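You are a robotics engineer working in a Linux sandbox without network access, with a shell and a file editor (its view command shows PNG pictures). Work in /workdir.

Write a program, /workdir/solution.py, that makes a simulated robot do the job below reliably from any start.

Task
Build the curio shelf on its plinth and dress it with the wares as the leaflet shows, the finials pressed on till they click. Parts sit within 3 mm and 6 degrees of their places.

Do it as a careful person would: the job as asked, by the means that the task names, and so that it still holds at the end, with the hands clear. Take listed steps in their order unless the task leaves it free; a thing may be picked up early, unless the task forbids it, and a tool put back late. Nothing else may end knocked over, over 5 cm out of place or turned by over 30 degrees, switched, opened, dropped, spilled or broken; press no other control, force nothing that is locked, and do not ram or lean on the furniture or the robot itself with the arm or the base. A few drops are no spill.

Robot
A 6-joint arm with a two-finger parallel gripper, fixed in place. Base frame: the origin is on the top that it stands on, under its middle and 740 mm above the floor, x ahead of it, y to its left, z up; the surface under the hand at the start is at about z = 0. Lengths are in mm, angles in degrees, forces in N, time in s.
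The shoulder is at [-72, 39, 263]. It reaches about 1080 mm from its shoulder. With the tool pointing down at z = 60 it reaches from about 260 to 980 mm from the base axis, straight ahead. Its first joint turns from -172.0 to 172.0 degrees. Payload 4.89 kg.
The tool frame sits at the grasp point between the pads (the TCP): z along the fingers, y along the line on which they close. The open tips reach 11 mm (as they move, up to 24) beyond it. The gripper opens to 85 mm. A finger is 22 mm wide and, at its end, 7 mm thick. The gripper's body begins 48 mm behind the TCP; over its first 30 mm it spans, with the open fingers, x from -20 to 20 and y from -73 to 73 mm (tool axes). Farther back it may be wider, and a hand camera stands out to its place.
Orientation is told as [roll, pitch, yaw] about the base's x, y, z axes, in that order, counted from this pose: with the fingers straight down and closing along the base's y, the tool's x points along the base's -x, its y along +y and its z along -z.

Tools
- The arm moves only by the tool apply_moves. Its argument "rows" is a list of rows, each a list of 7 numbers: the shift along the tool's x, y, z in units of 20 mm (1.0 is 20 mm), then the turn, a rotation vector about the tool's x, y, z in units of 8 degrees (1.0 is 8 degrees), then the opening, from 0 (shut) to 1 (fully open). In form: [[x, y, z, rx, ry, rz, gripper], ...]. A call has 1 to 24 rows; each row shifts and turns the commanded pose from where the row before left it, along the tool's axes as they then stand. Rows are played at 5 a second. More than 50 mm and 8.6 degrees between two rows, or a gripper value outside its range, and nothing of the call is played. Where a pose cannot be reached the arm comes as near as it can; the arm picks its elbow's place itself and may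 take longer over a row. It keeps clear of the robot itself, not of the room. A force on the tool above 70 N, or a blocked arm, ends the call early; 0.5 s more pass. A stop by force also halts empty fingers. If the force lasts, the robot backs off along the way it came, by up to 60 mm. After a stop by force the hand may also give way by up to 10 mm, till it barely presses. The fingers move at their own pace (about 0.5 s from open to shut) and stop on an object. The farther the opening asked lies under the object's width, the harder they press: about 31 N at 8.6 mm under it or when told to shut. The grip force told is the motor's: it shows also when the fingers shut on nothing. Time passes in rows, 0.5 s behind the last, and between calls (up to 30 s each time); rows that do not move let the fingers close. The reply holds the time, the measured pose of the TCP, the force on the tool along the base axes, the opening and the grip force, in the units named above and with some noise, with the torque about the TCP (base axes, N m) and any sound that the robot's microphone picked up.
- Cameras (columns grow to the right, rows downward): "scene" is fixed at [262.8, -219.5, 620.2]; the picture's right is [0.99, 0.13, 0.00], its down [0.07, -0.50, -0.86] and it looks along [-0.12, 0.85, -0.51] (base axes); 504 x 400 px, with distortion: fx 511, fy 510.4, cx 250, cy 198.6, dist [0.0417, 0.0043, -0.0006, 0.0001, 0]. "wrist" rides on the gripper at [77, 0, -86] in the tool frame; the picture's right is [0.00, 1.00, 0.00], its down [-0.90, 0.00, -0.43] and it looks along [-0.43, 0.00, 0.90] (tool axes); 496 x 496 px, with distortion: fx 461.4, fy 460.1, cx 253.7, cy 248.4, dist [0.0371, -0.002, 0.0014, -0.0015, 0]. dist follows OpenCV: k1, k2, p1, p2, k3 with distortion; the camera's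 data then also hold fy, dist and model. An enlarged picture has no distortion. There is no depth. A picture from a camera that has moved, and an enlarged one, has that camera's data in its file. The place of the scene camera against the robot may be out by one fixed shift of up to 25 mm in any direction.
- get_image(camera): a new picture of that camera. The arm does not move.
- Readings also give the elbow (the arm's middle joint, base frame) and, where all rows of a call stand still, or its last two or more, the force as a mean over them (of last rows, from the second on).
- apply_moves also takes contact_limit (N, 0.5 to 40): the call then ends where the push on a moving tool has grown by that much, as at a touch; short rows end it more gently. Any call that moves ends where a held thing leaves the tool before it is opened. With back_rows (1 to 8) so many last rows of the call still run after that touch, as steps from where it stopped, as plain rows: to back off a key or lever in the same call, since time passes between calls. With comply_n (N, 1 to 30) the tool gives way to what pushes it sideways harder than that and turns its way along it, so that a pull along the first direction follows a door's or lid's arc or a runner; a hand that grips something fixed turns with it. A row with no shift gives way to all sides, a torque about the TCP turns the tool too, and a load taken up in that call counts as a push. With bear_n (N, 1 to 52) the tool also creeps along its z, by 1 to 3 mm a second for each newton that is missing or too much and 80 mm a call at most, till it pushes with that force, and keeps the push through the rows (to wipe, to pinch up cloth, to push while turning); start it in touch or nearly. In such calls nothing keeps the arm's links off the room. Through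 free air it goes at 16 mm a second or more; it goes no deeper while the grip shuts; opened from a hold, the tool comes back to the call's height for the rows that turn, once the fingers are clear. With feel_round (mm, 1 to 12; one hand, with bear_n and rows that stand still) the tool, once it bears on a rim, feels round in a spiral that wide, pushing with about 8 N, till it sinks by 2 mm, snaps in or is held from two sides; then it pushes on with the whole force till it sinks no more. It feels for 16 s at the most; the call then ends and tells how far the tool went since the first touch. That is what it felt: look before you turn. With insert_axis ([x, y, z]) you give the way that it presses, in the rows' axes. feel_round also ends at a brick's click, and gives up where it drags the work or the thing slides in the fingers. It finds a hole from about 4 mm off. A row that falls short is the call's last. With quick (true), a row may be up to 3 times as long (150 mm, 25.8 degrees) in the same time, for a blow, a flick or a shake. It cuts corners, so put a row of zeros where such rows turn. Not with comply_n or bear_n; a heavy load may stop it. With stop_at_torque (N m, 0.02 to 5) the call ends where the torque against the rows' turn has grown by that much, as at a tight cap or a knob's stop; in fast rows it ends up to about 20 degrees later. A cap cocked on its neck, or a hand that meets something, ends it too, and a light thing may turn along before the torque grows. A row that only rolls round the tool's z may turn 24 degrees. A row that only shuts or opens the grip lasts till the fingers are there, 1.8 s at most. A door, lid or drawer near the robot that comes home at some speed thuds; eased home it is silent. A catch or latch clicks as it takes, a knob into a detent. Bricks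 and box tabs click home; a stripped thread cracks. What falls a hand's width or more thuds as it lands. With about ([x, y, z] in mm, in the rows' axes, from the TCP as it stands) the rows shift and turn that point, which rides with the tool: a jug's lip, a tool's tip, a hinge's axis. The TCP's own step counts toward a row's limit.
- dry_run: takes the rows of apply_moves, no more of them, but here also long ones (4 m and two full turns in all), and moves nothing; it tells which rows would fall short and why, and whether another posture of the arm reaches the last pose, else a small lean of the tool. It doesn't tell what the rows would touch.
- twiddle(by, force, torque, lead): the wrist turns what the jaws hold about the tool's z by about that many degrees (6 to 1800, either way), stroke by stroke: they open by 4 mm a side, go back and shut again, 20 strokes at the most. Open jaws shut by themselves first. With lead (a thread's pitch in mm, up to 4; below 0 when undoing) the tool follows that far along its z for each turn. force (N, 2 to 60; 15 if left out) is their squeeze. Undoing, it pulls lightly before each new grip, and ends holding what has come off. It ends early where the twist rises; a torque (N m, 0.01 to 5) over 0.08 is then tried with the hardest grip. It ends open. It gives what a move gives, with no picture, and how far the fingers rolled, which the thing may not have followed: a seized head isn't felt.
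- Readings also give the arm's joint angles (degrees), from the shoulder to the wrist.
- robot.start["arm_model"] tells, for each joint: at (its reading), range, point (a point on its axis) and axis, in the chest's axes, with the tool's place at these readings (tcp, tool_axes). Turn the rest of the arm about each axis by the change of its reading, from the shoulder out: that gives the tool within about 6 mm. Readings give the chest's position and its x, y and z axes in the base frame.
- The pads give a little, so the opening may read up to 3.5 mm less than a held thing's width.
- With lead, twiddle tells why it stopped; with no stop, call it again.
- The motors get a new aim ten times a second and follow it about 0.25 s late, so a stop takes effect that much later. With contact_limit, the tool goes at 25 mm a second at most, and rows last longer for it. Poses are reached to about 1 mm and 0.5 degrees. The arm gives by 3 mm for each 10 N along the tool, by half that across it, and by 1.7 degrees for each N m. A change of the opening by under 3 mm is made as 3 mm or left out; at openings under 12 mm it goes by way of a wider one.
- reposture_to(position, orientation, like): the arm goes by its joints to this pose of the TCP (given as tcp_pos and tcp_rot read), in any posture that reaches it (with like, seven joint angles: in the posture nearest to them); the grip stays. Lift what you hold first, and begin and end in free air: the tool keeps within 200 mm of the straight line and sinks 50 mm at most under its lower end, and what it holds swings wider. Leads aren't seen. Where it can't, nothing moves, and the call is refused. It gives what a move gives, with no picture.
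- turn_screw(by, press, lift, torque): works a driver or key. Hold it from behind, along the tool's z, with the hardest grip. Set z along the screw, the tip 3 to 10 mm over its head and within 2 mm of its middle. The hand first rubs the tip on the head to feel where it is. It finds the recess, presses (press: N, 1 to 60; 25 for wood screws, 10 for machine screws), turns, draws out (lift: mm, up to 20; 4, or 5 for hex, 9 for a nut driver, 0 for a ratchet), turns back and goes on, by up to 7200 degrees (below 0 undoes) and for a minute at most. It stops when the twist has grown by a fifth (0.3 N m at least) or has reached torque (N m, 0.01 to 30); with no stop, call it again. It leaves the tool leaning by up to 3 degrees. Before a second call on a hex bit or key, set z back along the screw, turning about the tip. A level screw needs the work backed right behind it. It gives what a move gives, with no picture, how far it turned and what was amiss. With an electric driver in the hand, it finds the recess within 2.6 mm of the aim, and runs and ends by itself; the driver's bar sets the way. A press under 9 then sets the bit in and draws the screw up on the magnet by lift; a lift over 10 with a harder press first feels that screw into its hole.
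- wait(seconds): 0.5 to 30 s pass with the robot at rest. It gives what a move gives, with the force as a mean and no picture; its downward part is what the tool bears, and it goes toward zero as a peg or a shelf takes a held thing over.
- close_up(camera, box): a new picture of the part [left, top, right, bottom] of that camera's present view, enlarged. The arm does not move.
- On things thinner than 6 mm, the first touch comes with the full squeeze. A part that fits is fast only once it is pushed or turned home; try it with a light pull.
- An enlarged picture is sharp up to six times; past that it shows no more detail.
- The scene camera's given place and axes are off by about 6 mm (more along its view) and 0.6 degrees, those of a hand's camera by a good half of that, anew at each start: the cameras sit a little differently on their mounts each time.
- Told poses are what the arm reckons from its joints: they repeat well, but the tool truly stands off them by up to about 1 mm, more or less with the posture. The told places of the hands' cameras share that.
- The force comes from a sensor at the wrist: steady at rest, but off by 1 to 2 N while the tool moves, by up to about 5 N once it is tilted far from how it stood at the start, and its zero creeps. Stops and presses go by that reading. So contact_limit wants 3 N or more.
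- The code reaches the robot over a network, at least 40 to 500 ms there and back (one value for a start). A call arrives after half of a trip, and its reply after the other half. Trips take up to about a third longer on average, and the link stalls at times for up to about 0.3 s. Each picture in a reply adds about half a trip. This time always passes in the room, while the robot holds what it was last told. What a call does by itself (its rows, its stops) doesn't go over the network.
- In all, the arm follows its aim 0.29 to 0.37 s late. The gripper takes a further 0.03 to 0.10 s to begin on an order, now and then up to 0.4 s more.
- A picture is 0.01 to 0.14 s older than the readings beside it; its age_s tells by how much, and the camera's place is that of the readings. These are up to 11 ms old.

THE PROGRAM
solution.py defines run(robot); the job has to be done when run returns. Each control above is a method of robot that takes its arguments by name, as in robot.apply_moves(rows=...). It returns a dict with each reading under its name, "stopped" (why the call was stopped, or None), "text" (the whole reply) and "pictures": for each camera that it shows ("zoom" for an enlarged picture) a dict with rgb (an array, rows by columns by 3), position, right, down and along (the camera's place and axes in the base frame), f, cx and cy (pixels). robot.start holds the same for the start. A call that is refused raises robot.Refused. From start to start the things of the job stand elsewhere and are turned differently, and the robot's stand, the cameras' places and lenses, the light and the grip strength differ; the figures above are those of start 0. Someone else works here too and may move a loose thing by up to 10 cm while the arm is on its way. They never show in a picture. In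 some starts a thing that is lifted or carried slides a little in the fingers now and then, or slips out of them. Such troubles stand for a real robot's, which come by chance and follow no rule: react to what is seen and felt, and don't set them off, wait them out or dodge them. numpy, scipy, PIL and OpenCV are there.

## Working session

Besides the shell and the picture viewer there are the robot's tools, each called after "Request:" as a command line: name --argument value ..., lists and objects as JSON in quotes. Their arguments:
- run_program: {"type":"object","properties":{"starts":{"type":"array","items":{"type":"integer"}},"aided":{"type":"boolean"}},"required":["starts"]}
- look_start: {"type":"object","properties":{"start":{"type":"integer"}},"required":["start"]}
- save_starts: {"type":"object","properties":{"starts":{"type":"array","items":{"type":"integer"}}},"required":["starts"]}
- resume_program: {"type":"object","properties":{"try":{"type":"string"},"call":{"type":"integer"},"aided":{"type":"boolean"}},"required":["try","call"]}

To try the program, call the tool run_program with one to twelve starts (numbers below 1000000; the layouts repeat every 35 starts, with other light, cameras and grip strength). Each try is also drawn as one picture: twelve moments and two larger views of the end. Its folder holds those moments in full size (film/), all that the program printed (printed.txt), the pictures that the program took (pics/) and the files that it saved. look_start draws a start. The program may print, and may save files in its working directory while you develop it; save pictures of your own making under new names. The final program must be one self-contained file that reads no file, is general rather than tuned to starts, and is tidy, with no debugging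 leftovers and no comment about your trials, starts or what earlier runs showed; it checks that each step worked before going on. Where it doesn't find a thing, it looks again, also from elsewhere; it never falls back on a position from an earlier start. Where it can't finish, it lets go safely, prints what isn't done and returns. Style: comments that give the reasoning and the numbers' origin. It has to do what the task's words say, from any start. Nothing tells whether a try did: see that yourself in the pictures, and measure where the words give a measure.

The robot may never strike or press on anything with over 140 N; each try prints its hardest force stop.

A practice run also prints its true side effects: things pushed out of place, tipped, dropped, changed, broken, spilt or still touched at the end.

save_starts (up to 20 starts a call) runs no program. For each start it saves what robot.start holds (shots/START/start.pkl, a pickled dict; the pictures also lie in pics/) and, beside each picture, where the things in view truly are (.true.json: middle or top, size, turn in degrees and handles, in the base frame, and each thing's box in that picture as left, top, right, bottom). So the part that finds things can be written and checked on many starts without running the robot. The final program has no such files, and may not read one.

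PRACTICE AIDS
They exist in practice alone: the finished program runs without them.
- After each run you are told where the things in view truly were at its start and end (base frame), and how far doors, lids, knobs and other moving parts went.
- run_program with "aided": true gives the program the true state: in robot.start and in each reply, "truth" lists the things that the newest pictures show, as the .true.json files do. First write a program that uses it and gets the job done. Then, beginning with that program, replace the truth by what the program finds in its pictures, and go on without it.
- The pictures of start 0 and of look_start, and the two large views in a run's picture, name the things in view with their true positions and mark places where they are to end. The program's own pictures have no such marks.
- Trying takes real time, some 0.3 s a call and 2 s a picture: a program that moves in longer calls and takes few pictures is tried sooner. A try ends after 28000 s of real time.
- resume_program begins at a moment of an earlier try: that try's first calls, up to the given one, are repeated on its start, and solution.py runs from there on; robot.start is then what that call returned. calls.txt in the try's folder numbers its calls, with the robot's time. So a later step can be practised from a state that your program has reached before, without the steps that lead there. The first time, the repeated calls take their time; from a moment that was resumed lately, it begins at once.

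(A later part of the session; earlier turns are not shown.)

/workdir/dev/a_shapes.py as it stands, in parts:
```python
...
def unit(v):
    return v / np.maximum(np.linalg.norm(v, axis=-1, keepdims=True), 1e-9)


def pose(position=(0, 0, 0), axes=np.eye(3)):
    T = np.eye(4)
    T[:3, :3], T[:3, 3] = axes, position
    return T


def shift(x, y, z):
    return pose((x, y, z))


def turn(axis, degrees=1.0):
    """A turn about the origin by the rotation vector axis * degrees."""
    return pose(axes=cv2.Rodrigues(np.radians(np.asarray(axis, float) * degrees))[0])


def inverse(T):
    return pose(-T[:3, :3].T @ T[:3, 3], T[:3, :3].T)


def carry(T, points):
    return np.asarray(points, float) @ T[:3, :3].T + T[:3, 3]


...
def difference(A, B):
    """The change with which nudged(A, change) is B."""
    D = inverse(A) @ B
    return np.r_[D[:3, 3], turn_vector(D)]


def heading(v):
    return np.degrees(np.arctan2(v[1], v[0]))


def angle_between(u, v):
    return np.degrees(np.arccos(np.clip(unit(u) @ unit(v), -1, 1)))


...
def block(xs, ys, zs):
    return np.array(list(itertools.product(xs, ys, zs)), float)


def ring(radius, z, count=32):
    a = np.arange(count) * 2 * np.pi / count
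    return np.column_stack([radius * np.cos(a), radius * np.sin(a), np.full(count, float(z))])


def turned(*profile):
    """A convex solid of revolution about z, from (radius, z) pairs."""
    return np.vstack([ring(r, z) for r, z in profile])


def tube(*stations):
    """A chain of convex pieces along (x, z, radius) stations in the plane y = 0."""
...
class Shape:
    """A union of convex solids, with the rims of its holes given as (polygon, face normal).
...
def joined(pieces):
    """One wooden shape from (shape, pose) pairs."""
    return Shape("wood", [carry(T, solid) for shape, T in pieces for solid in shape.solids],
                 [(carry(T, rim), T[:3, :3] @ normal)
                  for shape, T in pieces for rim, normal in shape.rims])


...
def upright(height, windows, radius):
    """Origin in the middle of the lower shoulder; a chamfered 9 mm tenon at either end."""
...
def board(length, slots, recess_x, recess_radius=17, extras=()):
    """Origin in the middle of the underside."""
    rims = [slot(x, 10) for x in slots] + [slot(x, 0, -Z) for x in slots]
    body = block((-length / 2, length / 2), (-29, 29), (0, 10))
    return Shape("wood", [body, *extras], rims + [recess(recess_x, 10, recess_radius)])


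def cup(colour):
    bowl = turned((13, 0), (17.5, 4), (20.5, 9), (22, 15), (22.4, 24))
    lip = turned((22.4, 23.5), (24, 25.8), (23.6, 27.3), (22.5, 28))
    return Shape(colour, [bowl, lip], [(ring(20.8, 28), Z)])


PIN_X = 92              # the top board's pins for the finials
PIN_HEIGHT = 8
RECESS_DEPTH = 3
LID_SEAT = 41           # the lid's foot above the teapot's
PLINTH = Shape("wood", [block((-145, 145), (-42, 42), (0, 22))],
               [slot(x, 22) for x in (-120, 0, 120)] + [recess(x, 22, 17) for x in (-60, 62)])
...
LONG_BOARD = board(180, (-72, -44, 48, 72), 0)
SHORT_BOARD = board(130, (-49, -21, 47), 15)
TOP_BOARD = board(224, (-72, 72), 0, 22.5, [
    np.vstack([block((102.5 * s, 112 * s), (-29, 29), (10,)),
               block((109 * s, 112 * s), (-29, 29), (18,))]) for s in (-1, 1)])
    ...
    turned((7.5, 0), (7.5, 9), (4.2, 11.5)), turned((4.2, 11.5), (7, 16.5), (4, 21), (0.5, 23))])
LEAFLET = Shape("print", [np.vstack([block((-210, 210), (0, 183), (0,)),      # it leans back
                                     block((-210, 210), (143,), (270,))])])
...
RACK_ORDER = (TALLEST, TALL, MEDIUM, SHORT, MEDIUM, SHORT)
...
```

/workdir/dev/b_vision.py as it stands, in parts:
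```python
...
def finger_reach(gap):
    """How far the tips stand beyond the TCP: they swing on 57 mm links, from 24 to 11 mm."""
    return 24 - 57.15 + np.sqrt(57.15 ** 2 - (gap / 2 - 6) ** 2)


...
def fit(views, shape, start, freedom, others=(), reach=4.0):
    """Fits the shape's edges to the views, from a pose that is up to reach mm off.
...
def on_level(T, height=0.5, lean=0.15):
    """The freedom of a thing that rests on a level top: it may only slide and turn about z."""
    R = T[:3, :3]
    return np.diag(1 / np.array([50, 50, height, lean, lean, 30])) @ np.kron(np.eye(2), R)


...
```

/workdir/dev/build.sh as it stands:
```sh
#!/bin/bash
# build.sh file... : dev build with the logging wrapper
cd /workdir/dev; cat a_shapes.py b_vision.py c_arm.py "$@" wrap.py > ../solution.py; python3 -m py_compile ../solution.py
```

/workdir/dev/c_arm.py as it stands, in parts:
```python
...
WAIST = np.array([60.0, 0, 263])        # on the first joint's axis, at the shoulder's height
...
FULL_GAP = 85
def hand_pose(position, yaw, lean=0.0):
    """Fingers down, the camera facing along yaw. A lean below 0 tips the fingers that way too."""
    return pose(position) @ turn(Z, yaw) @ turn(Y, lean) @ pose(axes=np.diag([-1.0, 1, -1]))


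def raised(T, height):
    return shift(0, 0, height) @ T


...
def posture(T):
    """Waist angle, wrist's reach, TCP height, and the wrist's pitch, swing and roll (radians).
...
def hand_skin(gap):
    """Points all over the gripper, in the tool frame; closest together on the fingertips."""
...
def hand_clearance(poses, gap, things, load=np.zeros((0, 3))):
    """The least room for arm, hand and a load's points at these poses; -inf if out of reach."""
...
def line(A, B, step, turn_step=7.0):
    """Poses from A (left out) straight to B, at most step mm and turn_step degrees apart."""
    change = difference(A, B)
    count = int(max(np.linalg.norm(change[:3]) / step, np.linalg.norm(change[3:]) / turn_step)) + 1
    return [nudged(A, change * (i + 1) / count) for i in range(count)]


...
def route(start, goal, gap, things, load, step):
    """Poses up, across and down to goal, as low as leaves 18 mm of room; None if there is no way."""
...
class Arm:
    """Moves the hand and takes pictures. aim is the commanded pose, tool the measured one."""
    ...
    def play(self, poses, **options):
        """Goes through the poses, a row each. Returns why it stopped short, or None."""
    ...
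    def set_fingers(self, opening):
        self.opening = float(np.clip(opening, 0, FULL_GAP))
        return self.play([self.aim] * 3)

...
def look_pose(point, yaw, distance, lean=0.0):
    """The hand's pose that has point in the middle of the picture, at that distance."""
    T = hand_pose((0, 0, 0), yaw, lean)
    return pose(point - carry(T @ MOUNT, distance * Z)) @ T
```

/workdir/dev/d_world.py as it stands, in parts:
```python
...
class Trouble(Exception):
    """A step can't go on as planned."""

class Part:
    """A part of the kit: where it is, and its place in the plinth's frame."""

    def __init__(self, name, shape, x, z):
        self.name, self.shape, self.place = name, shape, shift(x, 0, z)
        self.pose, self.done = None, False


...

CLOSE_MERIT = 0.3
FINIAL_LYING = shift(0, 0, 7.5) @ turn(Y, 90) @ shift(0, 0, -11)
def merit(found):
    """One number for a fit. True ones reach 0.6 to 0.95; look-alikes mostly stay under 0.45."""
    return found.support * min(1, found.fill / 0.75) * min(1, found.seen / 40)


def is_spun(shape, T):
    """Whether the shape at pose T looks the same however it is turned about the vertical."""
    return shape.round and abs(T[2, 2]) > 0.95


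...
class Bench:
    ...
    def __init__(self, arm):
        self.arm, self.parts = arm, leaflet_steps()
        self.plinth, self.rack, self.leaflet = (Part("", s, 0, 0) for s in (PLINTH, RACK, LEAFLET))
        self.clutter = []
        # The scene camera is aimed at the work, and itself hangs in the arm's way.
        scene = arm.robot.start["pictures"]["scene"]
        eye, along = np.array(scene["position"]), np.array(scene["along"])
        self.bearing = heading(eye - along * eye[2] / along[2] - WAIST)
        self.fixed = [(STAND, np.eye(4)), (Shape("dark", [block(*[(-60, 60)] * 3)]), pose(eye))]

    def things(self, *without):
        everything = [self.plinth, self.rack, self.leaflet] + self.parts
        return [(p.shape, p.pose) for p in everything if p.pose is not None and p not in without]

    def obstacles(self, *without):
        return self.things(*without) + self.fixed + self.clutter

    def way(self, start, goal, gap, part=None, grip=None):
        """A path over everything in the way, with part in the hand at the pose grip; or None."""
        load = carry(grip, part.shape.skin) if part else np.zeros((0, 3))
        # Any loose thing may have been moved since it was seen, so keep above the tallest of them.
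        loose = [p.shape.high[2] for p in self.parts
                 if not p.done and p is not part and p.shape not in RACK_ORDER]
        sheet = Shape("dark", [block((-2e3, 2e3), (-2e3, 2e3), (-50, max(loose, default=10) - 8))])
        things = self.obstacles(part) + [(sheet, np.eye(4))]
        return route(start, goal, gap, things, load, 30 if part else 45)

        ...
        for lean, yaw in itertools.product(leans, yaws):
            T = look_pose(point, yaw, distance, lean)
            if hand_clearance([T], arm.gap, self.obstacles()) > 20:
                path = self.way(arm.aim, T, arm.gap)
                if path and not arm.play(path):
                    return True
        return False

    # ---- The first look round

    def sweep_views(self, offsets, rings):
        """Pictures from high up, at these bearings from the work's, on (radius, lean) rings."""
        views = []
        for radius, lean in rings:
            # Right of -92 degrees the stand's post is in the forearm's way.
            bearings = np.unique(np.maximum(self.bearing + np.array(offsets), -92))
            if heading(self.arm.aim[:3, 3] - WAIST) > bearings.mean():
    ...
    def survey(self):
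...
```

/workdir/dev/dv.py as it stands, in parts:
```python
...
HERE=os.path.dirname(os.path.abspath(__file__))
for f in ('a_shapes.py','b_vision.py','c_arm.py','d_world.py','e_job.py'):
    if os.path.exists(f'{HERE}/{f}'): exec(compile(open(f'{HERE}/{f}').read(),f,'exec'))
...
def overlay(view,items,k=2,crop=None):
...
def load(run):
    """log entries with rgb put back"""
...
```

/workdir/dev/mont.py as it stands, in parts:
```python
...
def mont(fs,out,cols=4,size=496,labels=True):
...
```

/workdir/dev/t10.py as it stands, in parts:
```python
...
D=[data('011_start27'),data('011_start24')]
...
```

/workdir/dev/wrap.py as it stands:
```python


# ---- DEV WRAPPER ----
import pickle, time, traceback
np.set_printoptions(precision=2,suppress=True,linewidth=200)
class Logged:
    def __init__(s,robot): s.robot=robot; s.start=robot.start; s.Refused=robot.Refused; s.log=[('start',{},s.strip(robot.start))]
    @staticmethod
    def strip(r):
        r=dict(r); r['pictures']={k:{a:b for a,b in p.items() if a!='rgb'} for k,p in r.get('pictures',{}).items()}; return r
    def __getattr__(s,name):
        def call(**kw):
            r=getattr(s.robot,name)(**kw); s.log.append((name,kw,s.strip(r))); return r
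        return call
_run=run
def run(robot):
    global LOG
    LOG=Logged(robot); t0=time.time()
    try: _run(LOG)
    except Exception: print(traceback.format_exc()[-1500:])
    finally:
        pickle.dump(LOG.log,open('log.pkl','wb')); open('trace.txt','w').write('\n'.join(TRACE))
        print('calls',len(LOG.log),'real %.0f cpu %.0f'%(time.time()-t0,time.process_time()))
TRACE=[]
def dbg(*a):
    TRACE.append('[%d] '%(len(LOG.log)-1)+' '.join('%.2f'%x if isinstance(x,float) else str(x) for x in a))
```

View /workdir/v/a.png

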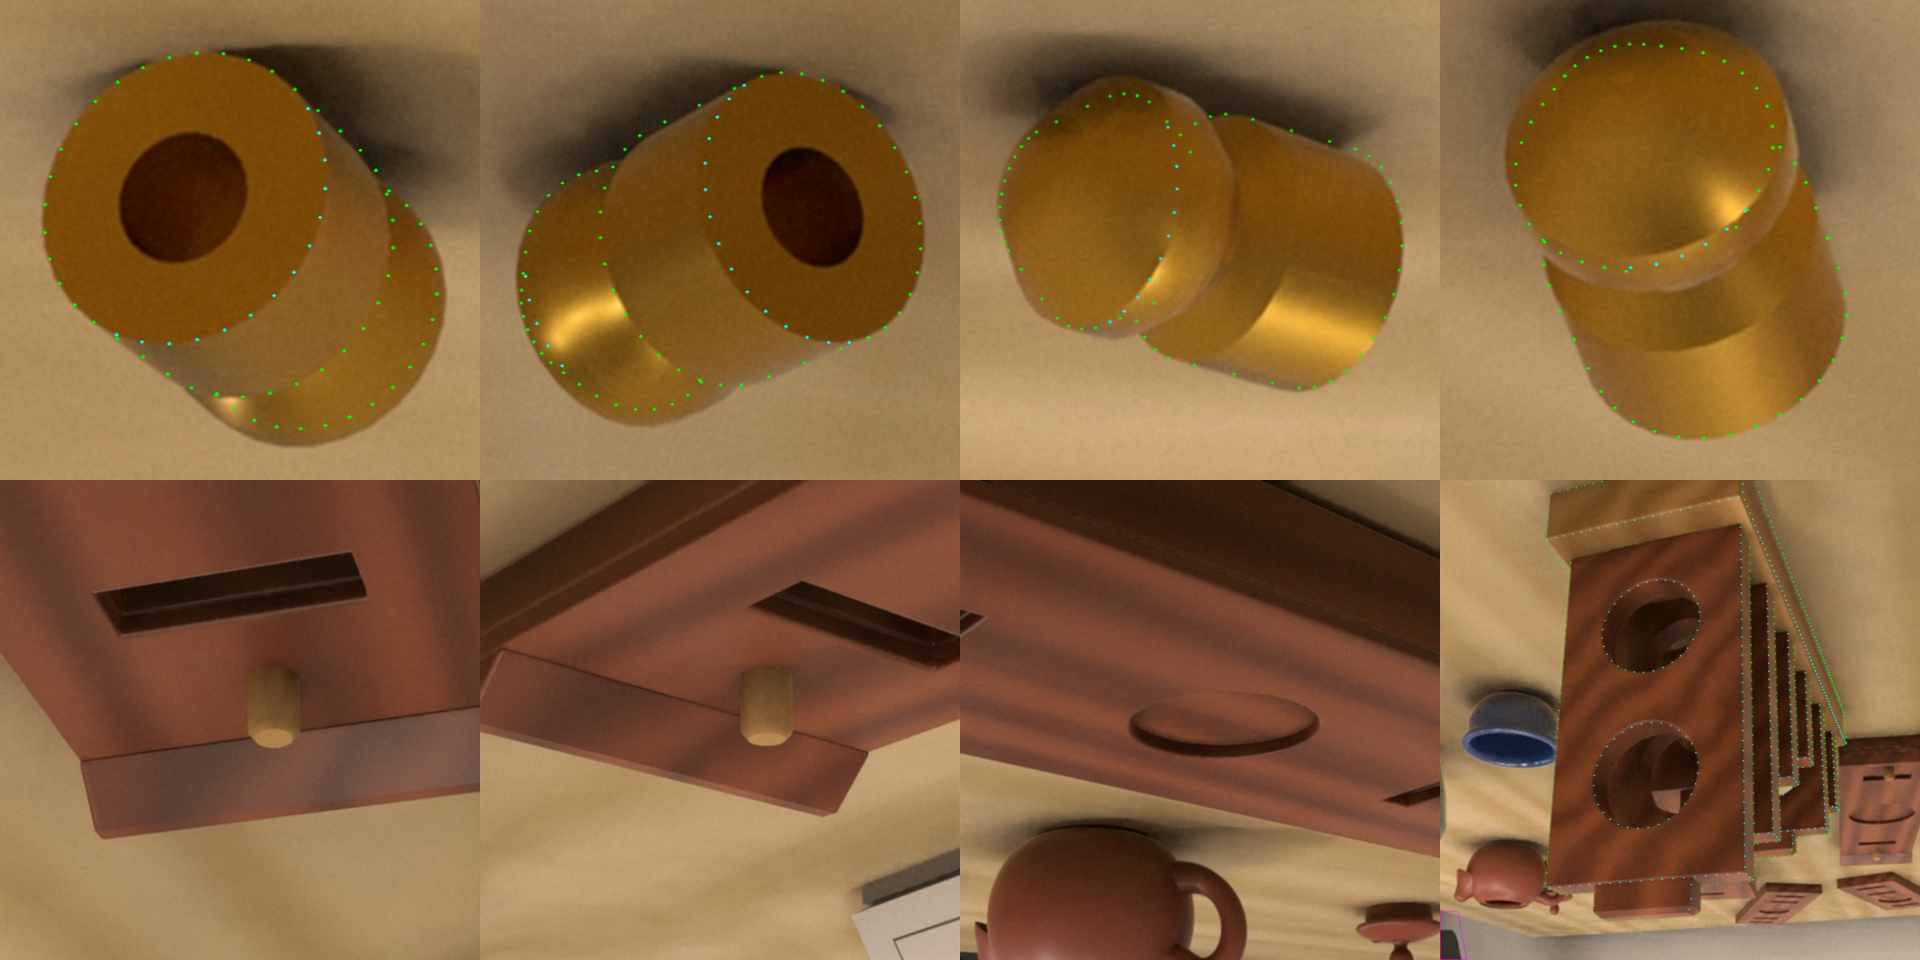

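View /workdir/v/b.png

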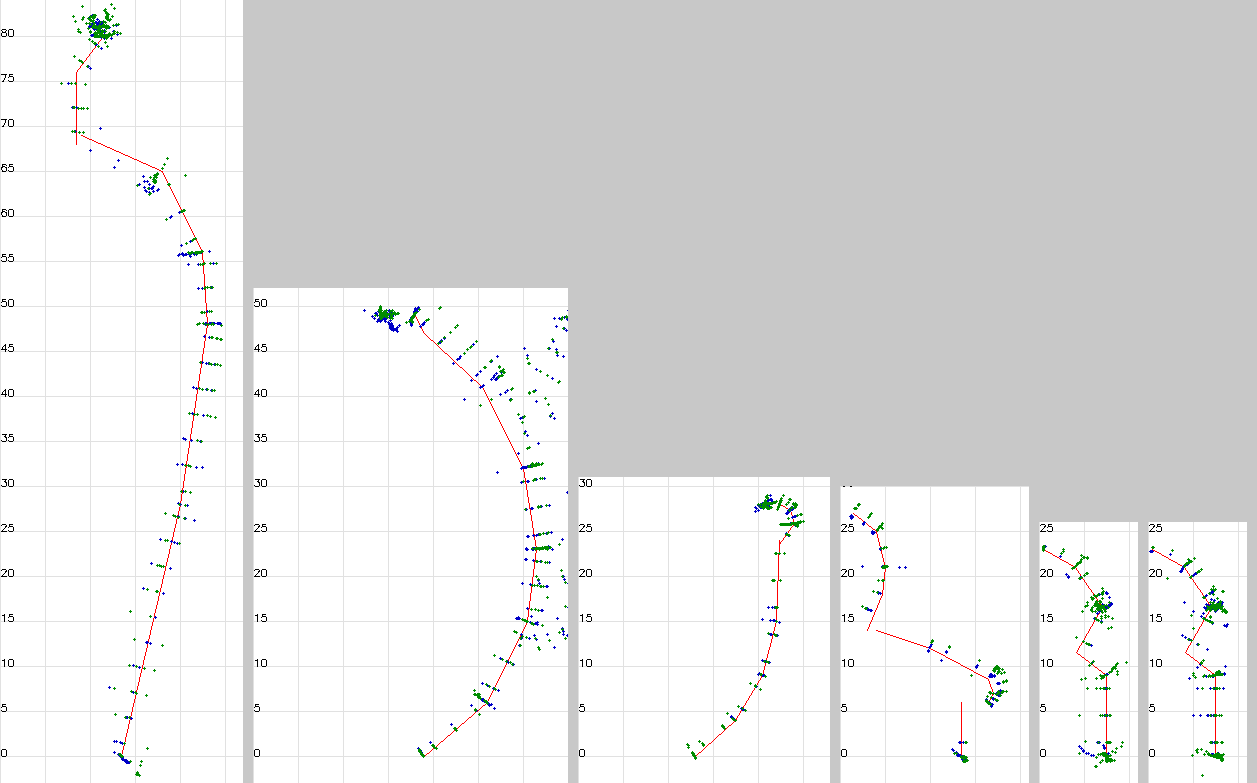

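```bash
cd /workdir/dev; python3 - <<'E'
s=open('a_shapes.py').read()
a=s.index('TOP_BOARD = board(')
b=s.index('LEAFLET = Shape(')
s=s[:a]+'''TOP_BOARD = board(224, (-72, 72), 0, 22.5, [solid * (side, 1, 1) for side in (-1, 1) for solid in (
    np.vstack([block((102.5, 112), (-29, 29), (10,)), block((109, 112), (-29, 29), (18,))]),
    turned((2.7, 10), (2.7, 9 + PIN_HEIGHT), (1.9, 10 + PIN_HEIGHT)) + PIN_X * X)])
RED_CUP, WHITE_CUP, BLUE_CUP = cup("red"), cup("white"), cup("blue")
VASE = Shape("celadon", [
    turned((13.6, 0), (23.7, 47.5), (21, 56), (16.7, 63.5), (8.3, 67)),
    turned((8.3, 66), (8.3, 76)), turned((8.3, 76), (11, 81))])
TEAPOT = Shape("wood", [
    turned((19, 0), (26, 6), (30.5, 15), (31.9, 23), (30.9, 32), (27.2, 41), (22.5, 46), (18, 49)),
    *tube((-25, 38, 4.5), (-35, 42, 4.5), (-44.5, 38, 4.2), (-47.7, 29, 4), (-42, 20, 3.7),
          (-29, 15, 3.5)),
    *tube((24, 23, 12), (31, 32, 8.5), (34.5, 41, 5), (36, 48, 3.7))], [(ring(14.3, 49), Z)])
LID = Shape("wood", [
    turned((13.6, 0), (13.6, 6)), turned((16.7, 6), (17.2, 7.5), (16.7, 9.2), (10, 12), (3, 14)),
    turned((2.7, 14), (4.4, 18), (4.9, 21), (4.2, 25), (1.5, 27))])
FINIAL = Shape("brass", [
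    turned((7.5, 0), (7.5, 9), (4.5, 12)), turned((4.5, 12), (7.4, 16), (7.2, 18), (4.3, 21.3), (0.5, 23))],
    [(ring(3.2, 0), -Z)])
'''+s[b:]
open('a_shapes.py','w').write(s)
E
cat > t11.py <<'E'
from t10 import *
W,S,V=D[0]; ims=[]
for n,sh,idx in (('right finial',FINIAL,(0,2,3)),('vase',VASE,(0,1)),('lid',LID,(0,2)),('teapot',TEAPOT,(0,1,2))):
  for i in idx:
    v=S[n][i]; T=W['poses'][n]; f=fit([v],sh,T,on_level(T),(),3); ims.append(overlay(v,[(sh,f.pose)],2,25)); print(n,'%.2f'%f.support,end=' ')
mont(ims,'../v/a.png',5,390)
for W,S,V in D:
  print()
  for n,sh in (('right finial',FINIAL),('vase',VASE),('lid',LID),('teapot',TEAPOT)): print(n,[round(float(fit([v],sh,W['poses'][n],on_level(W['poses'][n]),(),3).support),2) for v in S[n]],end=' ')
E
python3 t11.py
```

```text
right finial 0.85 right finial 0.76 right finial 0.72 vase 0.64 vase 0.68 lid 0.99 lid 0.91 teapot 0.73 teapot 0.64 teapot 0.75 
right finial [0.85, 0.81, 0.76, 0.72, 0.96] vase [0.64, 0.68, 0.49] lid [0.99, 0.93, 0.91, 0.45] teapot [0.73, 0.64, 0.75, 0.69] 
right finial [0.75, 0.81, 0.68, 0.67, 0.85] vase [0.43, 0.47, 0.4, 0.57] lid [0.77, 0.42, 0.6] teapot [0.65, 0.7, 0.65, 0.6] 
```

View /workdir/v/a.png

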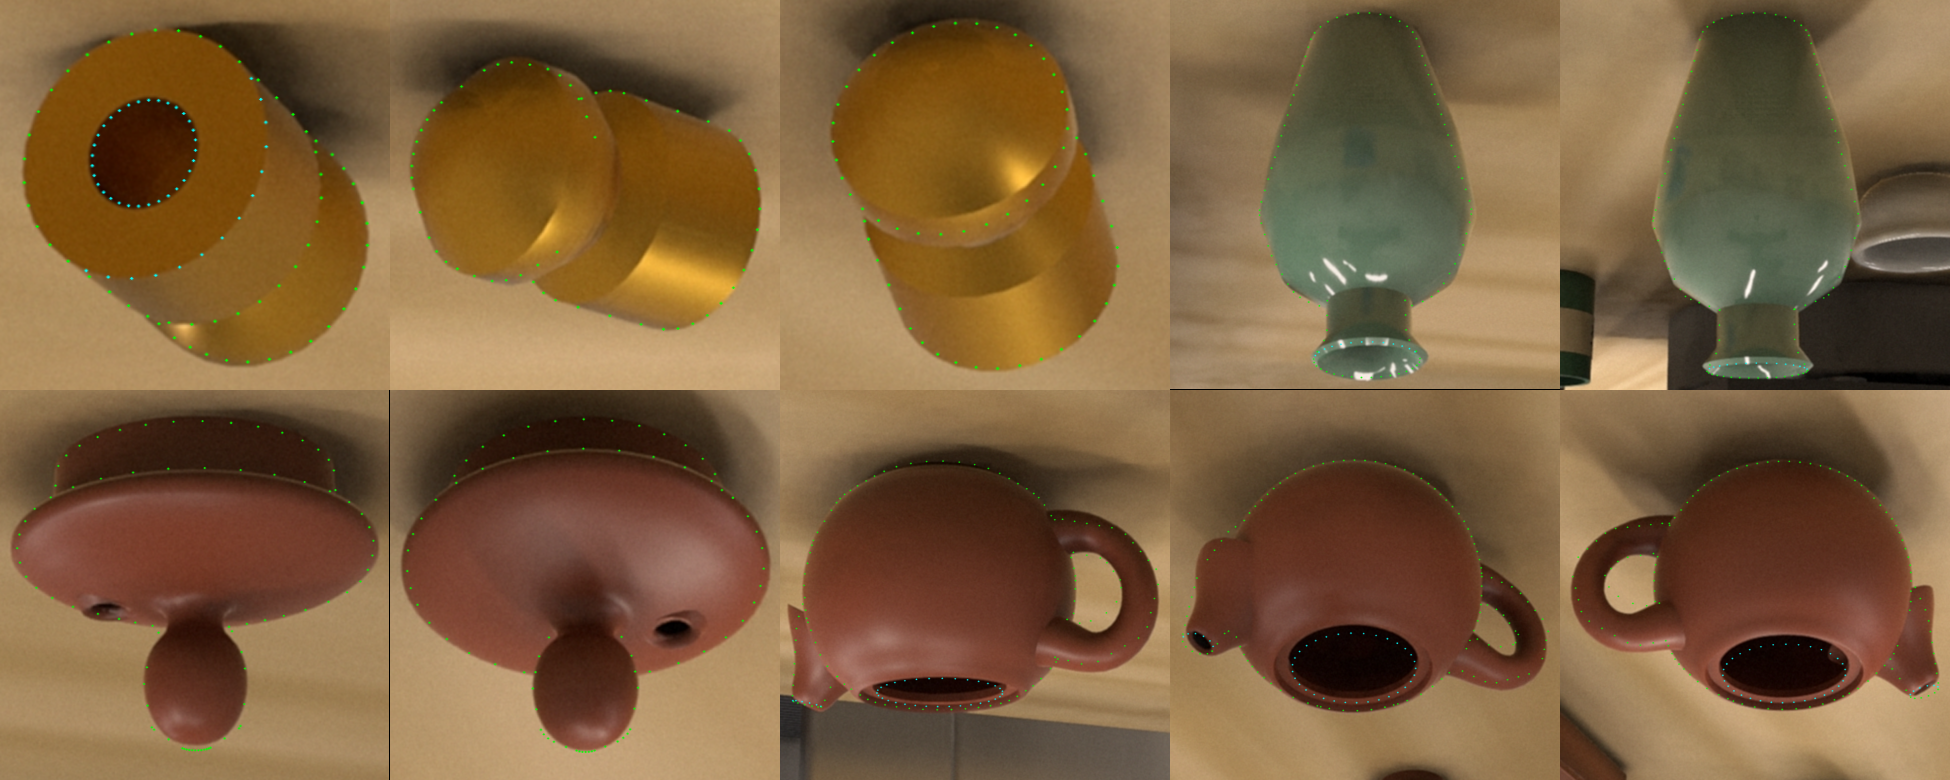

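```bash
cd /workdir/dev; python3 - <<'E'
s=open('a_shapes.py').read()
s=s.replace("(27.2, 41), (22.5, 46), (18, 49)),","(27.2, 41), (22, 46.5)),")
s=s.replace("(36, 48, 3.7))], [(ring(14.3, 49), Z)])","(36, 48, 3.7))],\n    [(ring(14.3, 46.5), Z), (ring(17.5, 49), Z)])")
s=s.replace("RECESS_DEPTH = 3\n","RECESS_DEPTH = 2.5\n").replace("LID_SEAT = 41 ","LID_SEAT = 40.5 ")
open('a_shapes.py','w').write(s)

s=open('d_world.py').read()
s=s.replace('''        self.clutter = []
''','''        self.clutter = []
        self.held = self.grip = None        # the part in the hand, and its pose in the tool frame
''')
s=s.replace('''    def things(self, *without):
        everything = [self.plinth, self.rack, self.leaflet] + self.parts
''','''    def things(self, *without):
        if self.held:
            self.held.pose = self.arm.tool @ self.grip
        everything = [self.plinth, self.rack, self.leaflet] + self.parts
''')
s=s.replace("return self.things(*without) + self.fixed + self.clutter","return self.things(self.held, *without) + self.fixed + self.clutter")
a=s.index("    def way(")
b=s.index("    # ---- The first look round")
s=s[:a]+'''    def load(self):
        return carry(self.grip, self.held.shape.skin) if self.held else np.zeros((0, 3))

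    def way_to(self, goal):
        """A path for the hand and its load over everything in the way; None if there is none."""
        # Any loose thing may have been moved since it was seen, so keep above the tallest of them.
        loose = [p.shape.high[2] for p in self.parts
                 if not p.done and p is not self.held and p.shape not in RACK_ORDER]
        sheet = Shape("dark", [block((-2e3, 2e3), (-2e3, 2e3), (-50, max(loose, default=10) - 8))])
        return route(self.arm.aim, goal, self.arm.gap, self.obstacles() + [(sheet, np.eye(4))],
                     self.load(), 30 if self.held else 45)

    def follow(self, path, **options):
        """Plays a path. Returns why it stopped short; raises Dropped if the load has gone."""
        gap = self.arm.gap
        stop = self.arm.play(path, **options)
        if stop: dbg('stop',stop[:90],self.arm.tool[:3,3],self.arm.force)
        if self.held and (self.arm.gap < gap - 4 or stop and "left" in stop):
            raise Dropped(f"the {self.held.name} slipped out of the fingers")
        return stop

    def travel(self, goal):
        path = self.way_to(goal)
        if path is None:
            raise Trouble("there is no clear way for the arm")
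        if self.follow(path):
            raise Trouble("the arm was stopped on its way")

    def face(self, point, yaws, distance, leans=(0, -15, 15, -30)):
        """Aims the camera at point from the first of these directions that the hand can take."""
        for lean, yaw in itertools.product(leans, yaws):
            T = look_pose(point, yaw, distance, lean)
            if hand_clearance([T], self.arm.gap, self.obstacles(), self.load()) > 20:
                path = self.way_to(T)
                if path and not self.follow(path):
                    return True
        return False

'''+s[b:]
s=s.replace('''class Part:''','''class Dropped(Trouble):
    """The part has left the fingers."""


class Part:''')
s=s.replace("CLOSE_MERIT = 0.3","CLOSE_MERIT = 0.38")
open('d_world.py','w').write(s)
E
cat > e_job.py <<'E'
# ------------------------------------------------------------------------------------------------
# Ways to hold the parts
# ------------------------------------------------------------------------------------------------

BOARDS = (LONG_BOARD, SHORT_BOARD, TOP_BOARD)
CUPS = (RED_CUP, WHITE_CUP, BLUE_CUP)

# tool: the hand's pose; width: of the part between the pads; cost: how much is given away in
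# hold and in view, next to a plain grip from above.
Grip = namedtuple("Grip", "cost width tool")

FINGER_ROOM = 16        # the fingers open this much wider than the part
TIP_HEIGHT = 1.5        # fingertips stay this far above the table


def pinch(point, yaw, lean, inset, width):
    """The hand's pose with point between the pads, inset mm up from their tips."""
    return hand_pose(point, yaw, lean) @ shift(0, 0, inset - finger_reach(width))


def corner_drop(lean):
    """How far a leaning fingertip's corner hangs below its middle."""
    return 11 * abs(np.sin(np.radians(lean)))


def standing_grips(shape):
    """Grips on a part that stands the right way up, in its own frame."""
    all_round = range(0, 360, 20)
    if shape in BOARDS:
        for x, yaw, lean in itertools.product((0, 20, -20, 40, -40), (0, 180),
                                              (0, 12, -12, 24, -24, 36, -36)):
            tool = pinch((x, 0, TIP_HEIGHT + corner_drop(lean)), yaw, lean, 0, 58)
            yield Grip(abs(lean) + 0.7 * abs(x), 58, tool)
        return
    # Each is taken where it is widest, above its middle of weight: height, width, inset and yaws.
    height, width, inset, yaws = (
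        (shape.high[2] - 22, 58, 13, (0, 180)) if shape in RACK_ORDER else
        (25.8, 48, 13, all_round) if shape in CUPS else
        (47.5, 47, 12, all_round) if shape is VASE else
        (24, 63, 11, [a + b for a in (0, 180) for b in (0, 18, -18, 35, -35)]) if shape is TEAPOT else
        (21, 10, 6, all_round) if shape is LID else
        (8, 15, 4, all_round))
    for yaw, lean in itertools.product(yaws, (0, 12, -12, 24, -24, 36, -36)):
        # The lid's dome and the table leave no room for a fingertip's corner to hang lower.
        less = 0.7 * corner_drop(lean) if inset < 10 else 0
        askew = 0.3 * abs((yaw + 90) % 180 - 90) if shape is TEAPOT else 0
        yield Grip(abs(lean) + askew, width, pinch((0, 0, height), yaw, lean, inset - less, width))


def lying_finial_grips(T):
    """Grips that lean towards the finial's head, so that the hand leans little once it is upright."""
    axis = unit(T[:3, 2] * (1, 1, 0))
    for lean, cost in ((55, 0), (45, 4), (35, 12), (25, 20), (0, 40)):
        # Upright, the fingertip's other corner is the lowest: it ends 1 mm short of the foot.
        along = -1 + 11 * np.cos(np.radians(lean))
        tip = (T[:3, 3] + along * axis) * (1, 1, 0) + (1.0 + corner_drop(lean)) * Z
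        yield Grip(cost, 15, pinch(tip, heading(axis), lean, 0, 15))
        yield Grip(cost + 3, 15, pinch(tip, heading(axis) + 180, -lean, 0, 15))


def grips(shape, T):
    if T[2, 2] > 0.9:
        return [g._replace(tool=T @ g.tool) for g in standing_grips(shape)]
    return list(lying_finial_grips(T))


def like_poses(shape, T):
    """The poses in which the shape looks just as it does at T."""
    step = 20 if shape.round else 180 if shape in RACK_ORDER or shape is TOP_BOARD else 360
    return [T @ turn(Z, yaw) for yaw in range(0, 360, step)]


def drawn_back(tool, shape, T):
    """The pose from which to go for a grip: the fingertips 25 mm clear of the part, 55 at least."""
    top = -carry(inverse(tool) @ T, shape.corners)[:, 2].min()
    return tool @ shift(0, 0, -np.clip(top + 45, 55, 85))


def in_fingers(grip):
    """The freedom of a held part: it can slide and turn in the pads' plane, and hardly otherwise."""
    R, p = grip[:3, :3], grip[:3, 3]
    to_tool = np.block([[R, np.radians(np.cross(p, R.T).T)], [np.zeros((3, 3)), R]])
    return np.diag(1 / np.array([4, 0.8, 4, 0.8, 5, 0.8])) @ to_tool


# ------------------------------------------------------------------------------------------------
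# The job
# ------------------------------------------------------------------------------------------------

class Job(Bench):

    # ---- Planning

    def room(self, part, grip, T):
        """The least room for the hand at a grip on part at pose T, on the ways in and out too."""
        tool, gap = grip.tool, min(grip.width + FINGER_ROOM, FULL_GAP)
        if carry(tool, hand_skin(round(gap)))[:, 2].min() < 0.5:
            return -np.inf
        back = drawn_back(tool, part.shape, T)
        poses = [tool, *line(tool, back, 25), raised(tool, 20), raised(tool, 45)]
        return hand_clearance(poses, gap, self.obstacles(part))

    def plan(self, part, start, goals):
        """The best grip that takes part from start to one of the goals, and that goal; or None."""
        options = []
        for grip, goal in itertools.product(grips(part.shape, start), goals):
            there = grip._replace(tool=goal @ inverse(start) @ grip.tool)
            # Least roll at the wrist keeps the camera on the robot's side, and the moves short.
            roll = abs(posture(grip.tool)[5]) + abs(posture(there.tool)[5])
            options.append((grip.cost + 3 * roll, grip, there, goal))
        options.sort(key=lambda option: option[0])
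        known = {}

        def room(grip, T):
            key = tuple(grip.tool.round(1).flat)
            if key not in known:
                known[key] = self.room(part, grip, T)
            return known[key]
        best, least_cost = None, np.inf
        for cost, grip, there, goal in options:
            if cost > least_cost:
                break
            least = room(grip, start)
            least = min(least, room(there, goal)) if least > 2 else least
            cost += 3 * max(0, 9 - least)
            if least > 2 and cost < least_cost:
                best, least_cost = (grip, goal), cost
        return best

    # ---- Taking

    def refit(self, part, view, reach):
        """Updates the pose of a part at rest from a picture; False if it isn't seen there."""
        found = fit([view], part.shape, part.pose, on_level(part.pose, 0.7, 0.3), self.things(part), reach)
        dbg(' refit',difference(part.pose,found.pose),*found[1:])
        if merit(found) > CLOSE_MERIT:
            part.pose = found.pose
        return merit(found) > CLOSE_MERIT

    def see_held(self, view, reach=5):
        """Updates how the held part sits in the fingers."""
        part = self.held
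        found = fit([view], part.shape, view.tool @ self.grip, in_fingers(self.grip), self.things(part), reach)
        dbg(' held',difference(view.tool@self.grip,found.pose),*found[1:])
        if merit(found) < 0.3:
            raise Trouble(f"the {part.name} doesn't show in the fingers as it should")
        self.grip = inverse(view.tool) @ found.pose

    def take(self, part, grip):
        arm = self.arm
        hold = inverse(part.pose) @ grip.tool
        if is_spun(part.shape, part.pose) or part.shape is FINIAL:
            spin = part.pose
        arm.opening = min(grip.width + FINGER_ROOM, FULL_GAP)
        self.travel(drawn_back(grip.tool, part.shape, part.pose))
        if not self.refit(part, arm.look(part.shape, part.pose), 6):
            raise Trouble(f"the {part.name} isn't where it was")
        tool = part.pose @ hold
        self.follow([drawn_back(tool, part.shape, part.pose)] + line(drawn_back(tool, part.shape, part.pose), tool @ shift(0,0,-45), 15))
        if self.follow(line(arm.aim, tool, 4) + [tool], contact_limit=5):
            raise Trouble("the fingers met something")
        dbg(' at grip',difference(tool,arm.tool))
        if not self.refit(part, arm.look(part.shape, part.pose), 3):
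            raise Trouble(f"the {part.name} isn't between the fingers")
        arm.set_fingers(grip.width - 12)
        dbg(' gap',arm.gap,grip.width,arm.force)
        if not -5 < arm.gap - grip.width < 3:
            raise Trouble(f"the fingers didn't close on the {part.name} as they should")
        self.held, self.grip = part, inverse(arm.tool) @ part.pose
        self.follow(line(arm.aim, raised(arm.aim, 12), 3) + line(raised(arm.aim, 12), raised(arm.aim, 30), 9) + [raised(arm.aim, 30)])
        self.see_held(arm.look(part.shape, arm.tool @ self.grip))

    # ---- Placing

    def frame(self):
        """The woodwork that stands so far, as one shape in the plinth's frame."""
        return joined([(PLINTH, np.eye(4))] + [(p.shape, p.place) for p in self.parts if p.done
                                               and (p.shape in BOARDS or p.shape in RACK_ORDER)])

    def see_shelf(self, view):
        """Updates the pose of the plinth and of all that stands on it."""
        built = [self.plinth] + [p for p in self.parts if p.done]
        wood = [p for p in built if p is self.plinth or p.shape in BOARDS or p.shape in RACK_ORDER]
        T = self.plinth.pose
        found = fit([view], self.frame(), T, on_level(T, 0.7, 0.1), self.things(*wood), 4)
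        dbg(' shelf',difference(T,found.pose),*found[1:])
        if merit(found) < 0.35:
            raise Trouble("the shelf isn't where it was")
        for p in built:
            p.pose = found.pose @ inverse(T) @ p.pose

    def support(self, part):
        """The part that bears this one; None for a board, which lies on two."""
        if part.shape in BOARDS:
            return None
        if part.shape is LID:
            return next(p for p in self.parts if p.shape is TEAPOT)
        below = [p for p in self.parts if p.shape in BOARDS and p.place[2, 3] < part.place[2, 3]]
        return below[-1] if below else self.plinth

    def seat(self, part, view=None):
        """The pose at which the part belongs, on its support as the picture shows it."""
        support = self.support(part)
        if view:
            self.see_shelf(view)
        if support in (None, self.plinth):
            return self.plinth.pose @ part.place
        if view:
            found = fit([view], support.shape, support.pose, (1, 1, 0.4, 0.1, 0.1, 0.5), self.things(support), 1.5)
            dbg(' support',difference(support.pose,found.pose),*found[1:])
            support.pose = found.pose
        return support.pose @ inverse(support.place) @ part.place

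    def tool_for(self, seat):
        """The hand's pose that puts the held part at seat, turned as little as its shape allows."""
        now = self.arm.aim @ self.grip
        if self.held.shape.round:
            tilt = np.cross(now[:3, 2], seat[:3, 2])
            level = turn(unit(tilt), angle_between(now[:3, 2], seat[:3, 2])) @ now
            return pose(seat[:3, 3], level[:3, :3]) @ inverse(self.grip)
        goal = min(like_poses(self.held.shape, seat), key=lambda T: np.linalg.norm(difference(now, T)[3:]))
        return goal @ inverse(self.grip)

    def place(self, part, goal):
        arm, shape = self.arm, part.shape
        entry = (9 if shape in BOARDS or shape in RACK_ORDER else PIN_HEIGHT if shape is FINIAL
                 else 8.5 if shape is LID else RECESS_DEPTH)
        self.travel(raised(goal @ inverse(self.grip), entry + 15))
        for look in range(5):
            view = arm.look()
            self.see_held(view)
            tool = self.tool_for(self.seat(part, view))
            above = raised(tool, entry + 3)
            miss = difference(view.tool @ self.grip, above @ self.grip)
            dbg(' miss',miss,'lag',difference(arm.aim,arm.tool))
            # The hand settles up to 0.7 mm off its aim; carry that over to the next aim.
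            slack = arm.aim @ inverse(view.tool)
            if look and np.hypot(*miss[:2]) < 0.8 and np.abs(miss[3:]).max() < 0.8:
                break
            self.follow(line(arm.aim, (slack if look else np.eye(4)) @ above, 6, 3) + [(slack if look else np.eye(4)) @ above])
        tool = slack @ tool
        self.follow(line(arm.aim, raised(tool, entry + 1), 1.5) + line(raised(tool, entry + 1), raised(tool, -3), 1.3), contact_limit=4)
        high = arm.tool[2, 3] - (inverse(slack) @ tool)[2, 3]
        dbg(' down',high,difference(inverse(slack)@tool,arm.tool),arm.force,[l for l in arm.text.split('\n') if 'sound' in l or 'click' in l])
        if shape is FINIAL:
            self.follow(line(arm.aim, raised(tool, 1), 0.7), contact_limit=15)
            high = arm.tool[2, 3] - (inverse(slack) @ tool)[2, 3]
            dbg(' down2',high,arm.force,arm.text)
        elif high > 2:
            raise Trouble(f"the {part.name} didn't go home")
        part.pose, self.held = arm.tool @ self.grip, None
        arm.set_fingers(arm.gap + FINGER_ROOM)
        self.follow(line(arm.aim, drawn_back(arm.aim, shape, part.pose), 10) + [drawn_back(arm.aim, shape, part.pose)])
        view = arm.look()
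        seat = self.seat(part, view)
        found = fit([view], shape, part.pose, (3, 3, 1.5, 2, 2, 5), self.things(part), 3)
        dbg(' placed',difference(seat,found.pose),*found[1:])
        part.pose, part.done = found.pose, True
        if shape is FINIAL:
            self.press(part, seat)

    def press(self, part, seat):
        arm = self.arm
        top = carry(seat, 23 * Z)
        for yaw in heading(top - WAIST) + np.array([0, 45, -45, 90, -90]):
            tool = pinch(top, yaw, 0, 0, 0)
            if hand_clearance([raised(tool, 20), tool], 0, self.obstacles(part)) > 5:
                break
        self.travel(raised(tool, 30))
        arm.set_fingers(0)
        self.follow(line(arm.aim, raised(tool, 11), 5))
        self.follow(line(arm.aim, raised(tool, -3), 1), contact_limit=3)
        dbg(' touch',arm.tool[2,3]-tool[2,3],arm.force)
        for i in range(12):
            self.follow([raised(arm.aim, -1.0)])
            dbg(' press',arm.aim[2,3]-tool[2,3],arm.tool[2,3]-tool[2,3],arm.force,[l for l in arm.text.split('\n') if 'sound' in l or 'click' in l])
            if 'click' in arm.text or arm.force[2] > 28:
                break
        self.follow(line(arm.aim, raised(tool, 50), 5))
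        arm.set_fingers(60)
        arm.look()

    def build(self):
        for part in self.parts:
            plan = self.plan(part, part.pose, like_poses(part.shape, self.seat(part)))
            if plan is None:
                raise Trouble(f"no grip for the {part.name}")
            grip, goal = plan
            dbg('==',part.name,grip.cost,np.degrees(posture(grip.tool)[3:]).round())
            start = part.pose
            self.take(part, grip)
            self.place(part, goal)


def run(robot):
    job = Job(Arm(robot))
    job.survey()
    job.build()
E
./build.sh d_world.py e_job.py
```

```text
(no output)
```

Request:
run_program --starts '[27]' --aided true

```text
start 27: the program ran to its end; ended at 127 s after 57 calls; force stops 0; side effects: none; picture: runs/012_start27/film.png
truly, at the start (base frame, mm): shelf plinth middle [262.0, -525.0, 11.0], turned -99.0 degrees; medium upright middle [385.0, -234.0, 48.0], turned -90.0 degrees; medium upright middle [385.0, -298.0, 48.0], turned -90.0 degrees; tallest upright middle [385.0, -170.0, 73.0], turned -90.0 degrees; short upright middle [385.0, -330.0, 38.0], turned -90.0 degrees; tall upright middle [385.0, -202.0, 63.0], turned -90.0 degrees; short upright middle [385.0, -266.0, 38.0], turned -90.0 degrees; long shelf board middle [268.0, -797.0, 5.0], turned -117.0 degrees; short shelf board middle [397.0, -766.0, 5.0], turned -75.0 degrees; top shelf board middle [420.0, -492.0, 9.0], turned 81.0 degrees; show cup middle [262.0, -281.0, 14.0], turned -155.0 degrees; bud vase middle [176.0, -310.0, 40.0], turned -88.0 degrees; show teapot middle [117.0, -515.0, 25.0], turned 141.0 degrees; show teapot lid middle [70.0, -665.0, 14.0], turned 131.0 degrees; brass finial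 middle [166.0, -728.0, 8.0], turned -130.0 degrees; brass finial middle [31.0, -476.0, 8.0], turned 16.0 degrees
truly, at the end (base frame, mm): shelf plinth middle [262.0, -525.0, 11.0], turned -99.0 degrees; medium upright middle [385.0, -234.0, 48.0], turned -90.0 degrees; medium upright middle [385.0, -298.0, 48.0], turned -90.0 degrees; tallest upright middle [385.0, -170.0, 73.0], turned -90.0 degrees; short upright middle [385.0, -330.0, 38.0], turned -90.0 degrees; tall upright middle [385.0, -202.0, 63.0], turned -90.0 degrees; short upright middle [385.0, -266.0, 38.0], turned -90.0 degrees; long shelf board middle [268.0, -797.0, 5.0], turned -117.0 degrees; short shelf board middle [397.0, -766.0, 5.0], turned -75.0 degrees; top shelf board middle [420.0, -492.0, 9.0], turned 81.0 degrees; show cup middle [468.0, -95.0, 14.0], turned 79.0 degrees; show cup middle [262.0, -281.0, 14.0], turned -155.0 degrees; bud vase middle [176.0, -310.0, 40.0], turned -88.0 degrees; show teapot middle [117.0, -515.0, 25.0], turned 141.0 degrees; show teapot lid middle [70.0, -665.0, 14.0], turned 131.0 degrees; brass finial middle [166.0, -728.0, 8.0], turned -130.0 degrees
Traceback (most recent call last):
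  File "solution.py", line 1450, in run
    try: _run(LOG)
         ~~~~^^^^^
  File "solution.py", line 1430, in run
    job.survey()
    ~~~~~~~~~~^^
  File "solution.py", line 1108, in survey
    views += self.sweep_views((-62, -37, -12, 12, 37, 62), ((680, 8), (480, 12)))
             ~~~~~~~~~~~~~~~~^^^^^^^^^^^^^^^^^^^^^^^^^^^^^^^^^^^^^^^^^^^^^^^^^^^^
  File "solution.py", line 1041, in sweep_views
    self.travel(T)
    ~~~~~~~~~~~^^^
  File "solution.py", line 1015, in travel
    raise Trouble("the arm was stopped on its way")
<run_path>.Trouble: the arm was stopped on its way

calls 58 real 63 cpu 29
```

```bash
cd /workdir; tail -n +5 runs/012_start27/trace.txt | cut -c1-150 | head -70
```

```text
[32] find top board [ 419. -490.] 0.85 close [ 419.16 -489.32    0.47] 80.79 0.96 0.95549774 1084.37
[34] find long board [ 267. -794.] 0.92 close [ 267.78 -793.8     0.06] -116.77 0.84 0.9635953 1021.79
[36] find short board [ 396. -764.] 0.97 close [ 396.21 -764.12    0.02] -74.89 0.96 0.9420186 734.57
[38] find teapot [ 111. -509.] 0.64 close [ 111.37 -508.17    0.4 ] 141.30 0.77 0.97226655 442.38
[40] find vase [ 175. -309.] 0.72 close [ 175.59 -306.67   -0.04] -12.50 0.54 0.9127265 199.59
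[42] find red cup [467. -94.] 0.71 close [466.01 -93.09   0.34] 10.01 0.95 0.9615267 313.82
[42] find white cup [  88. -235.] 0.94 close [  87.71 -235.38    0.69] 0.29 0.00 0.00 0.00
[44] find blue cup [ 262. -279.] 0.74 close [ 260.93 -278.8     0.19] 6.16 0.87 0.85569733 286.50
[46] find lid [  69. -663.] 0.68 close [  69.84 -663.1     0.17] -8.62 0.87 0.9839351 133.65
[48] find left finial [  19. -477.] 0.93 close [  19.89 -476.74    7.77] 27.60 0.93 1.0 73.75
[50] find right finial [ 160. -732.] 0.81 close [ 173.65 -717.25    7.44] -131.58 0.91 0.9915377 104.26
[57] stop stopped in row 10: the arm was blocked (hand on something outside); the commanded pose is  [ 618.84 -366.73  429.45] [-0.6 -0.1 -0.5]
```

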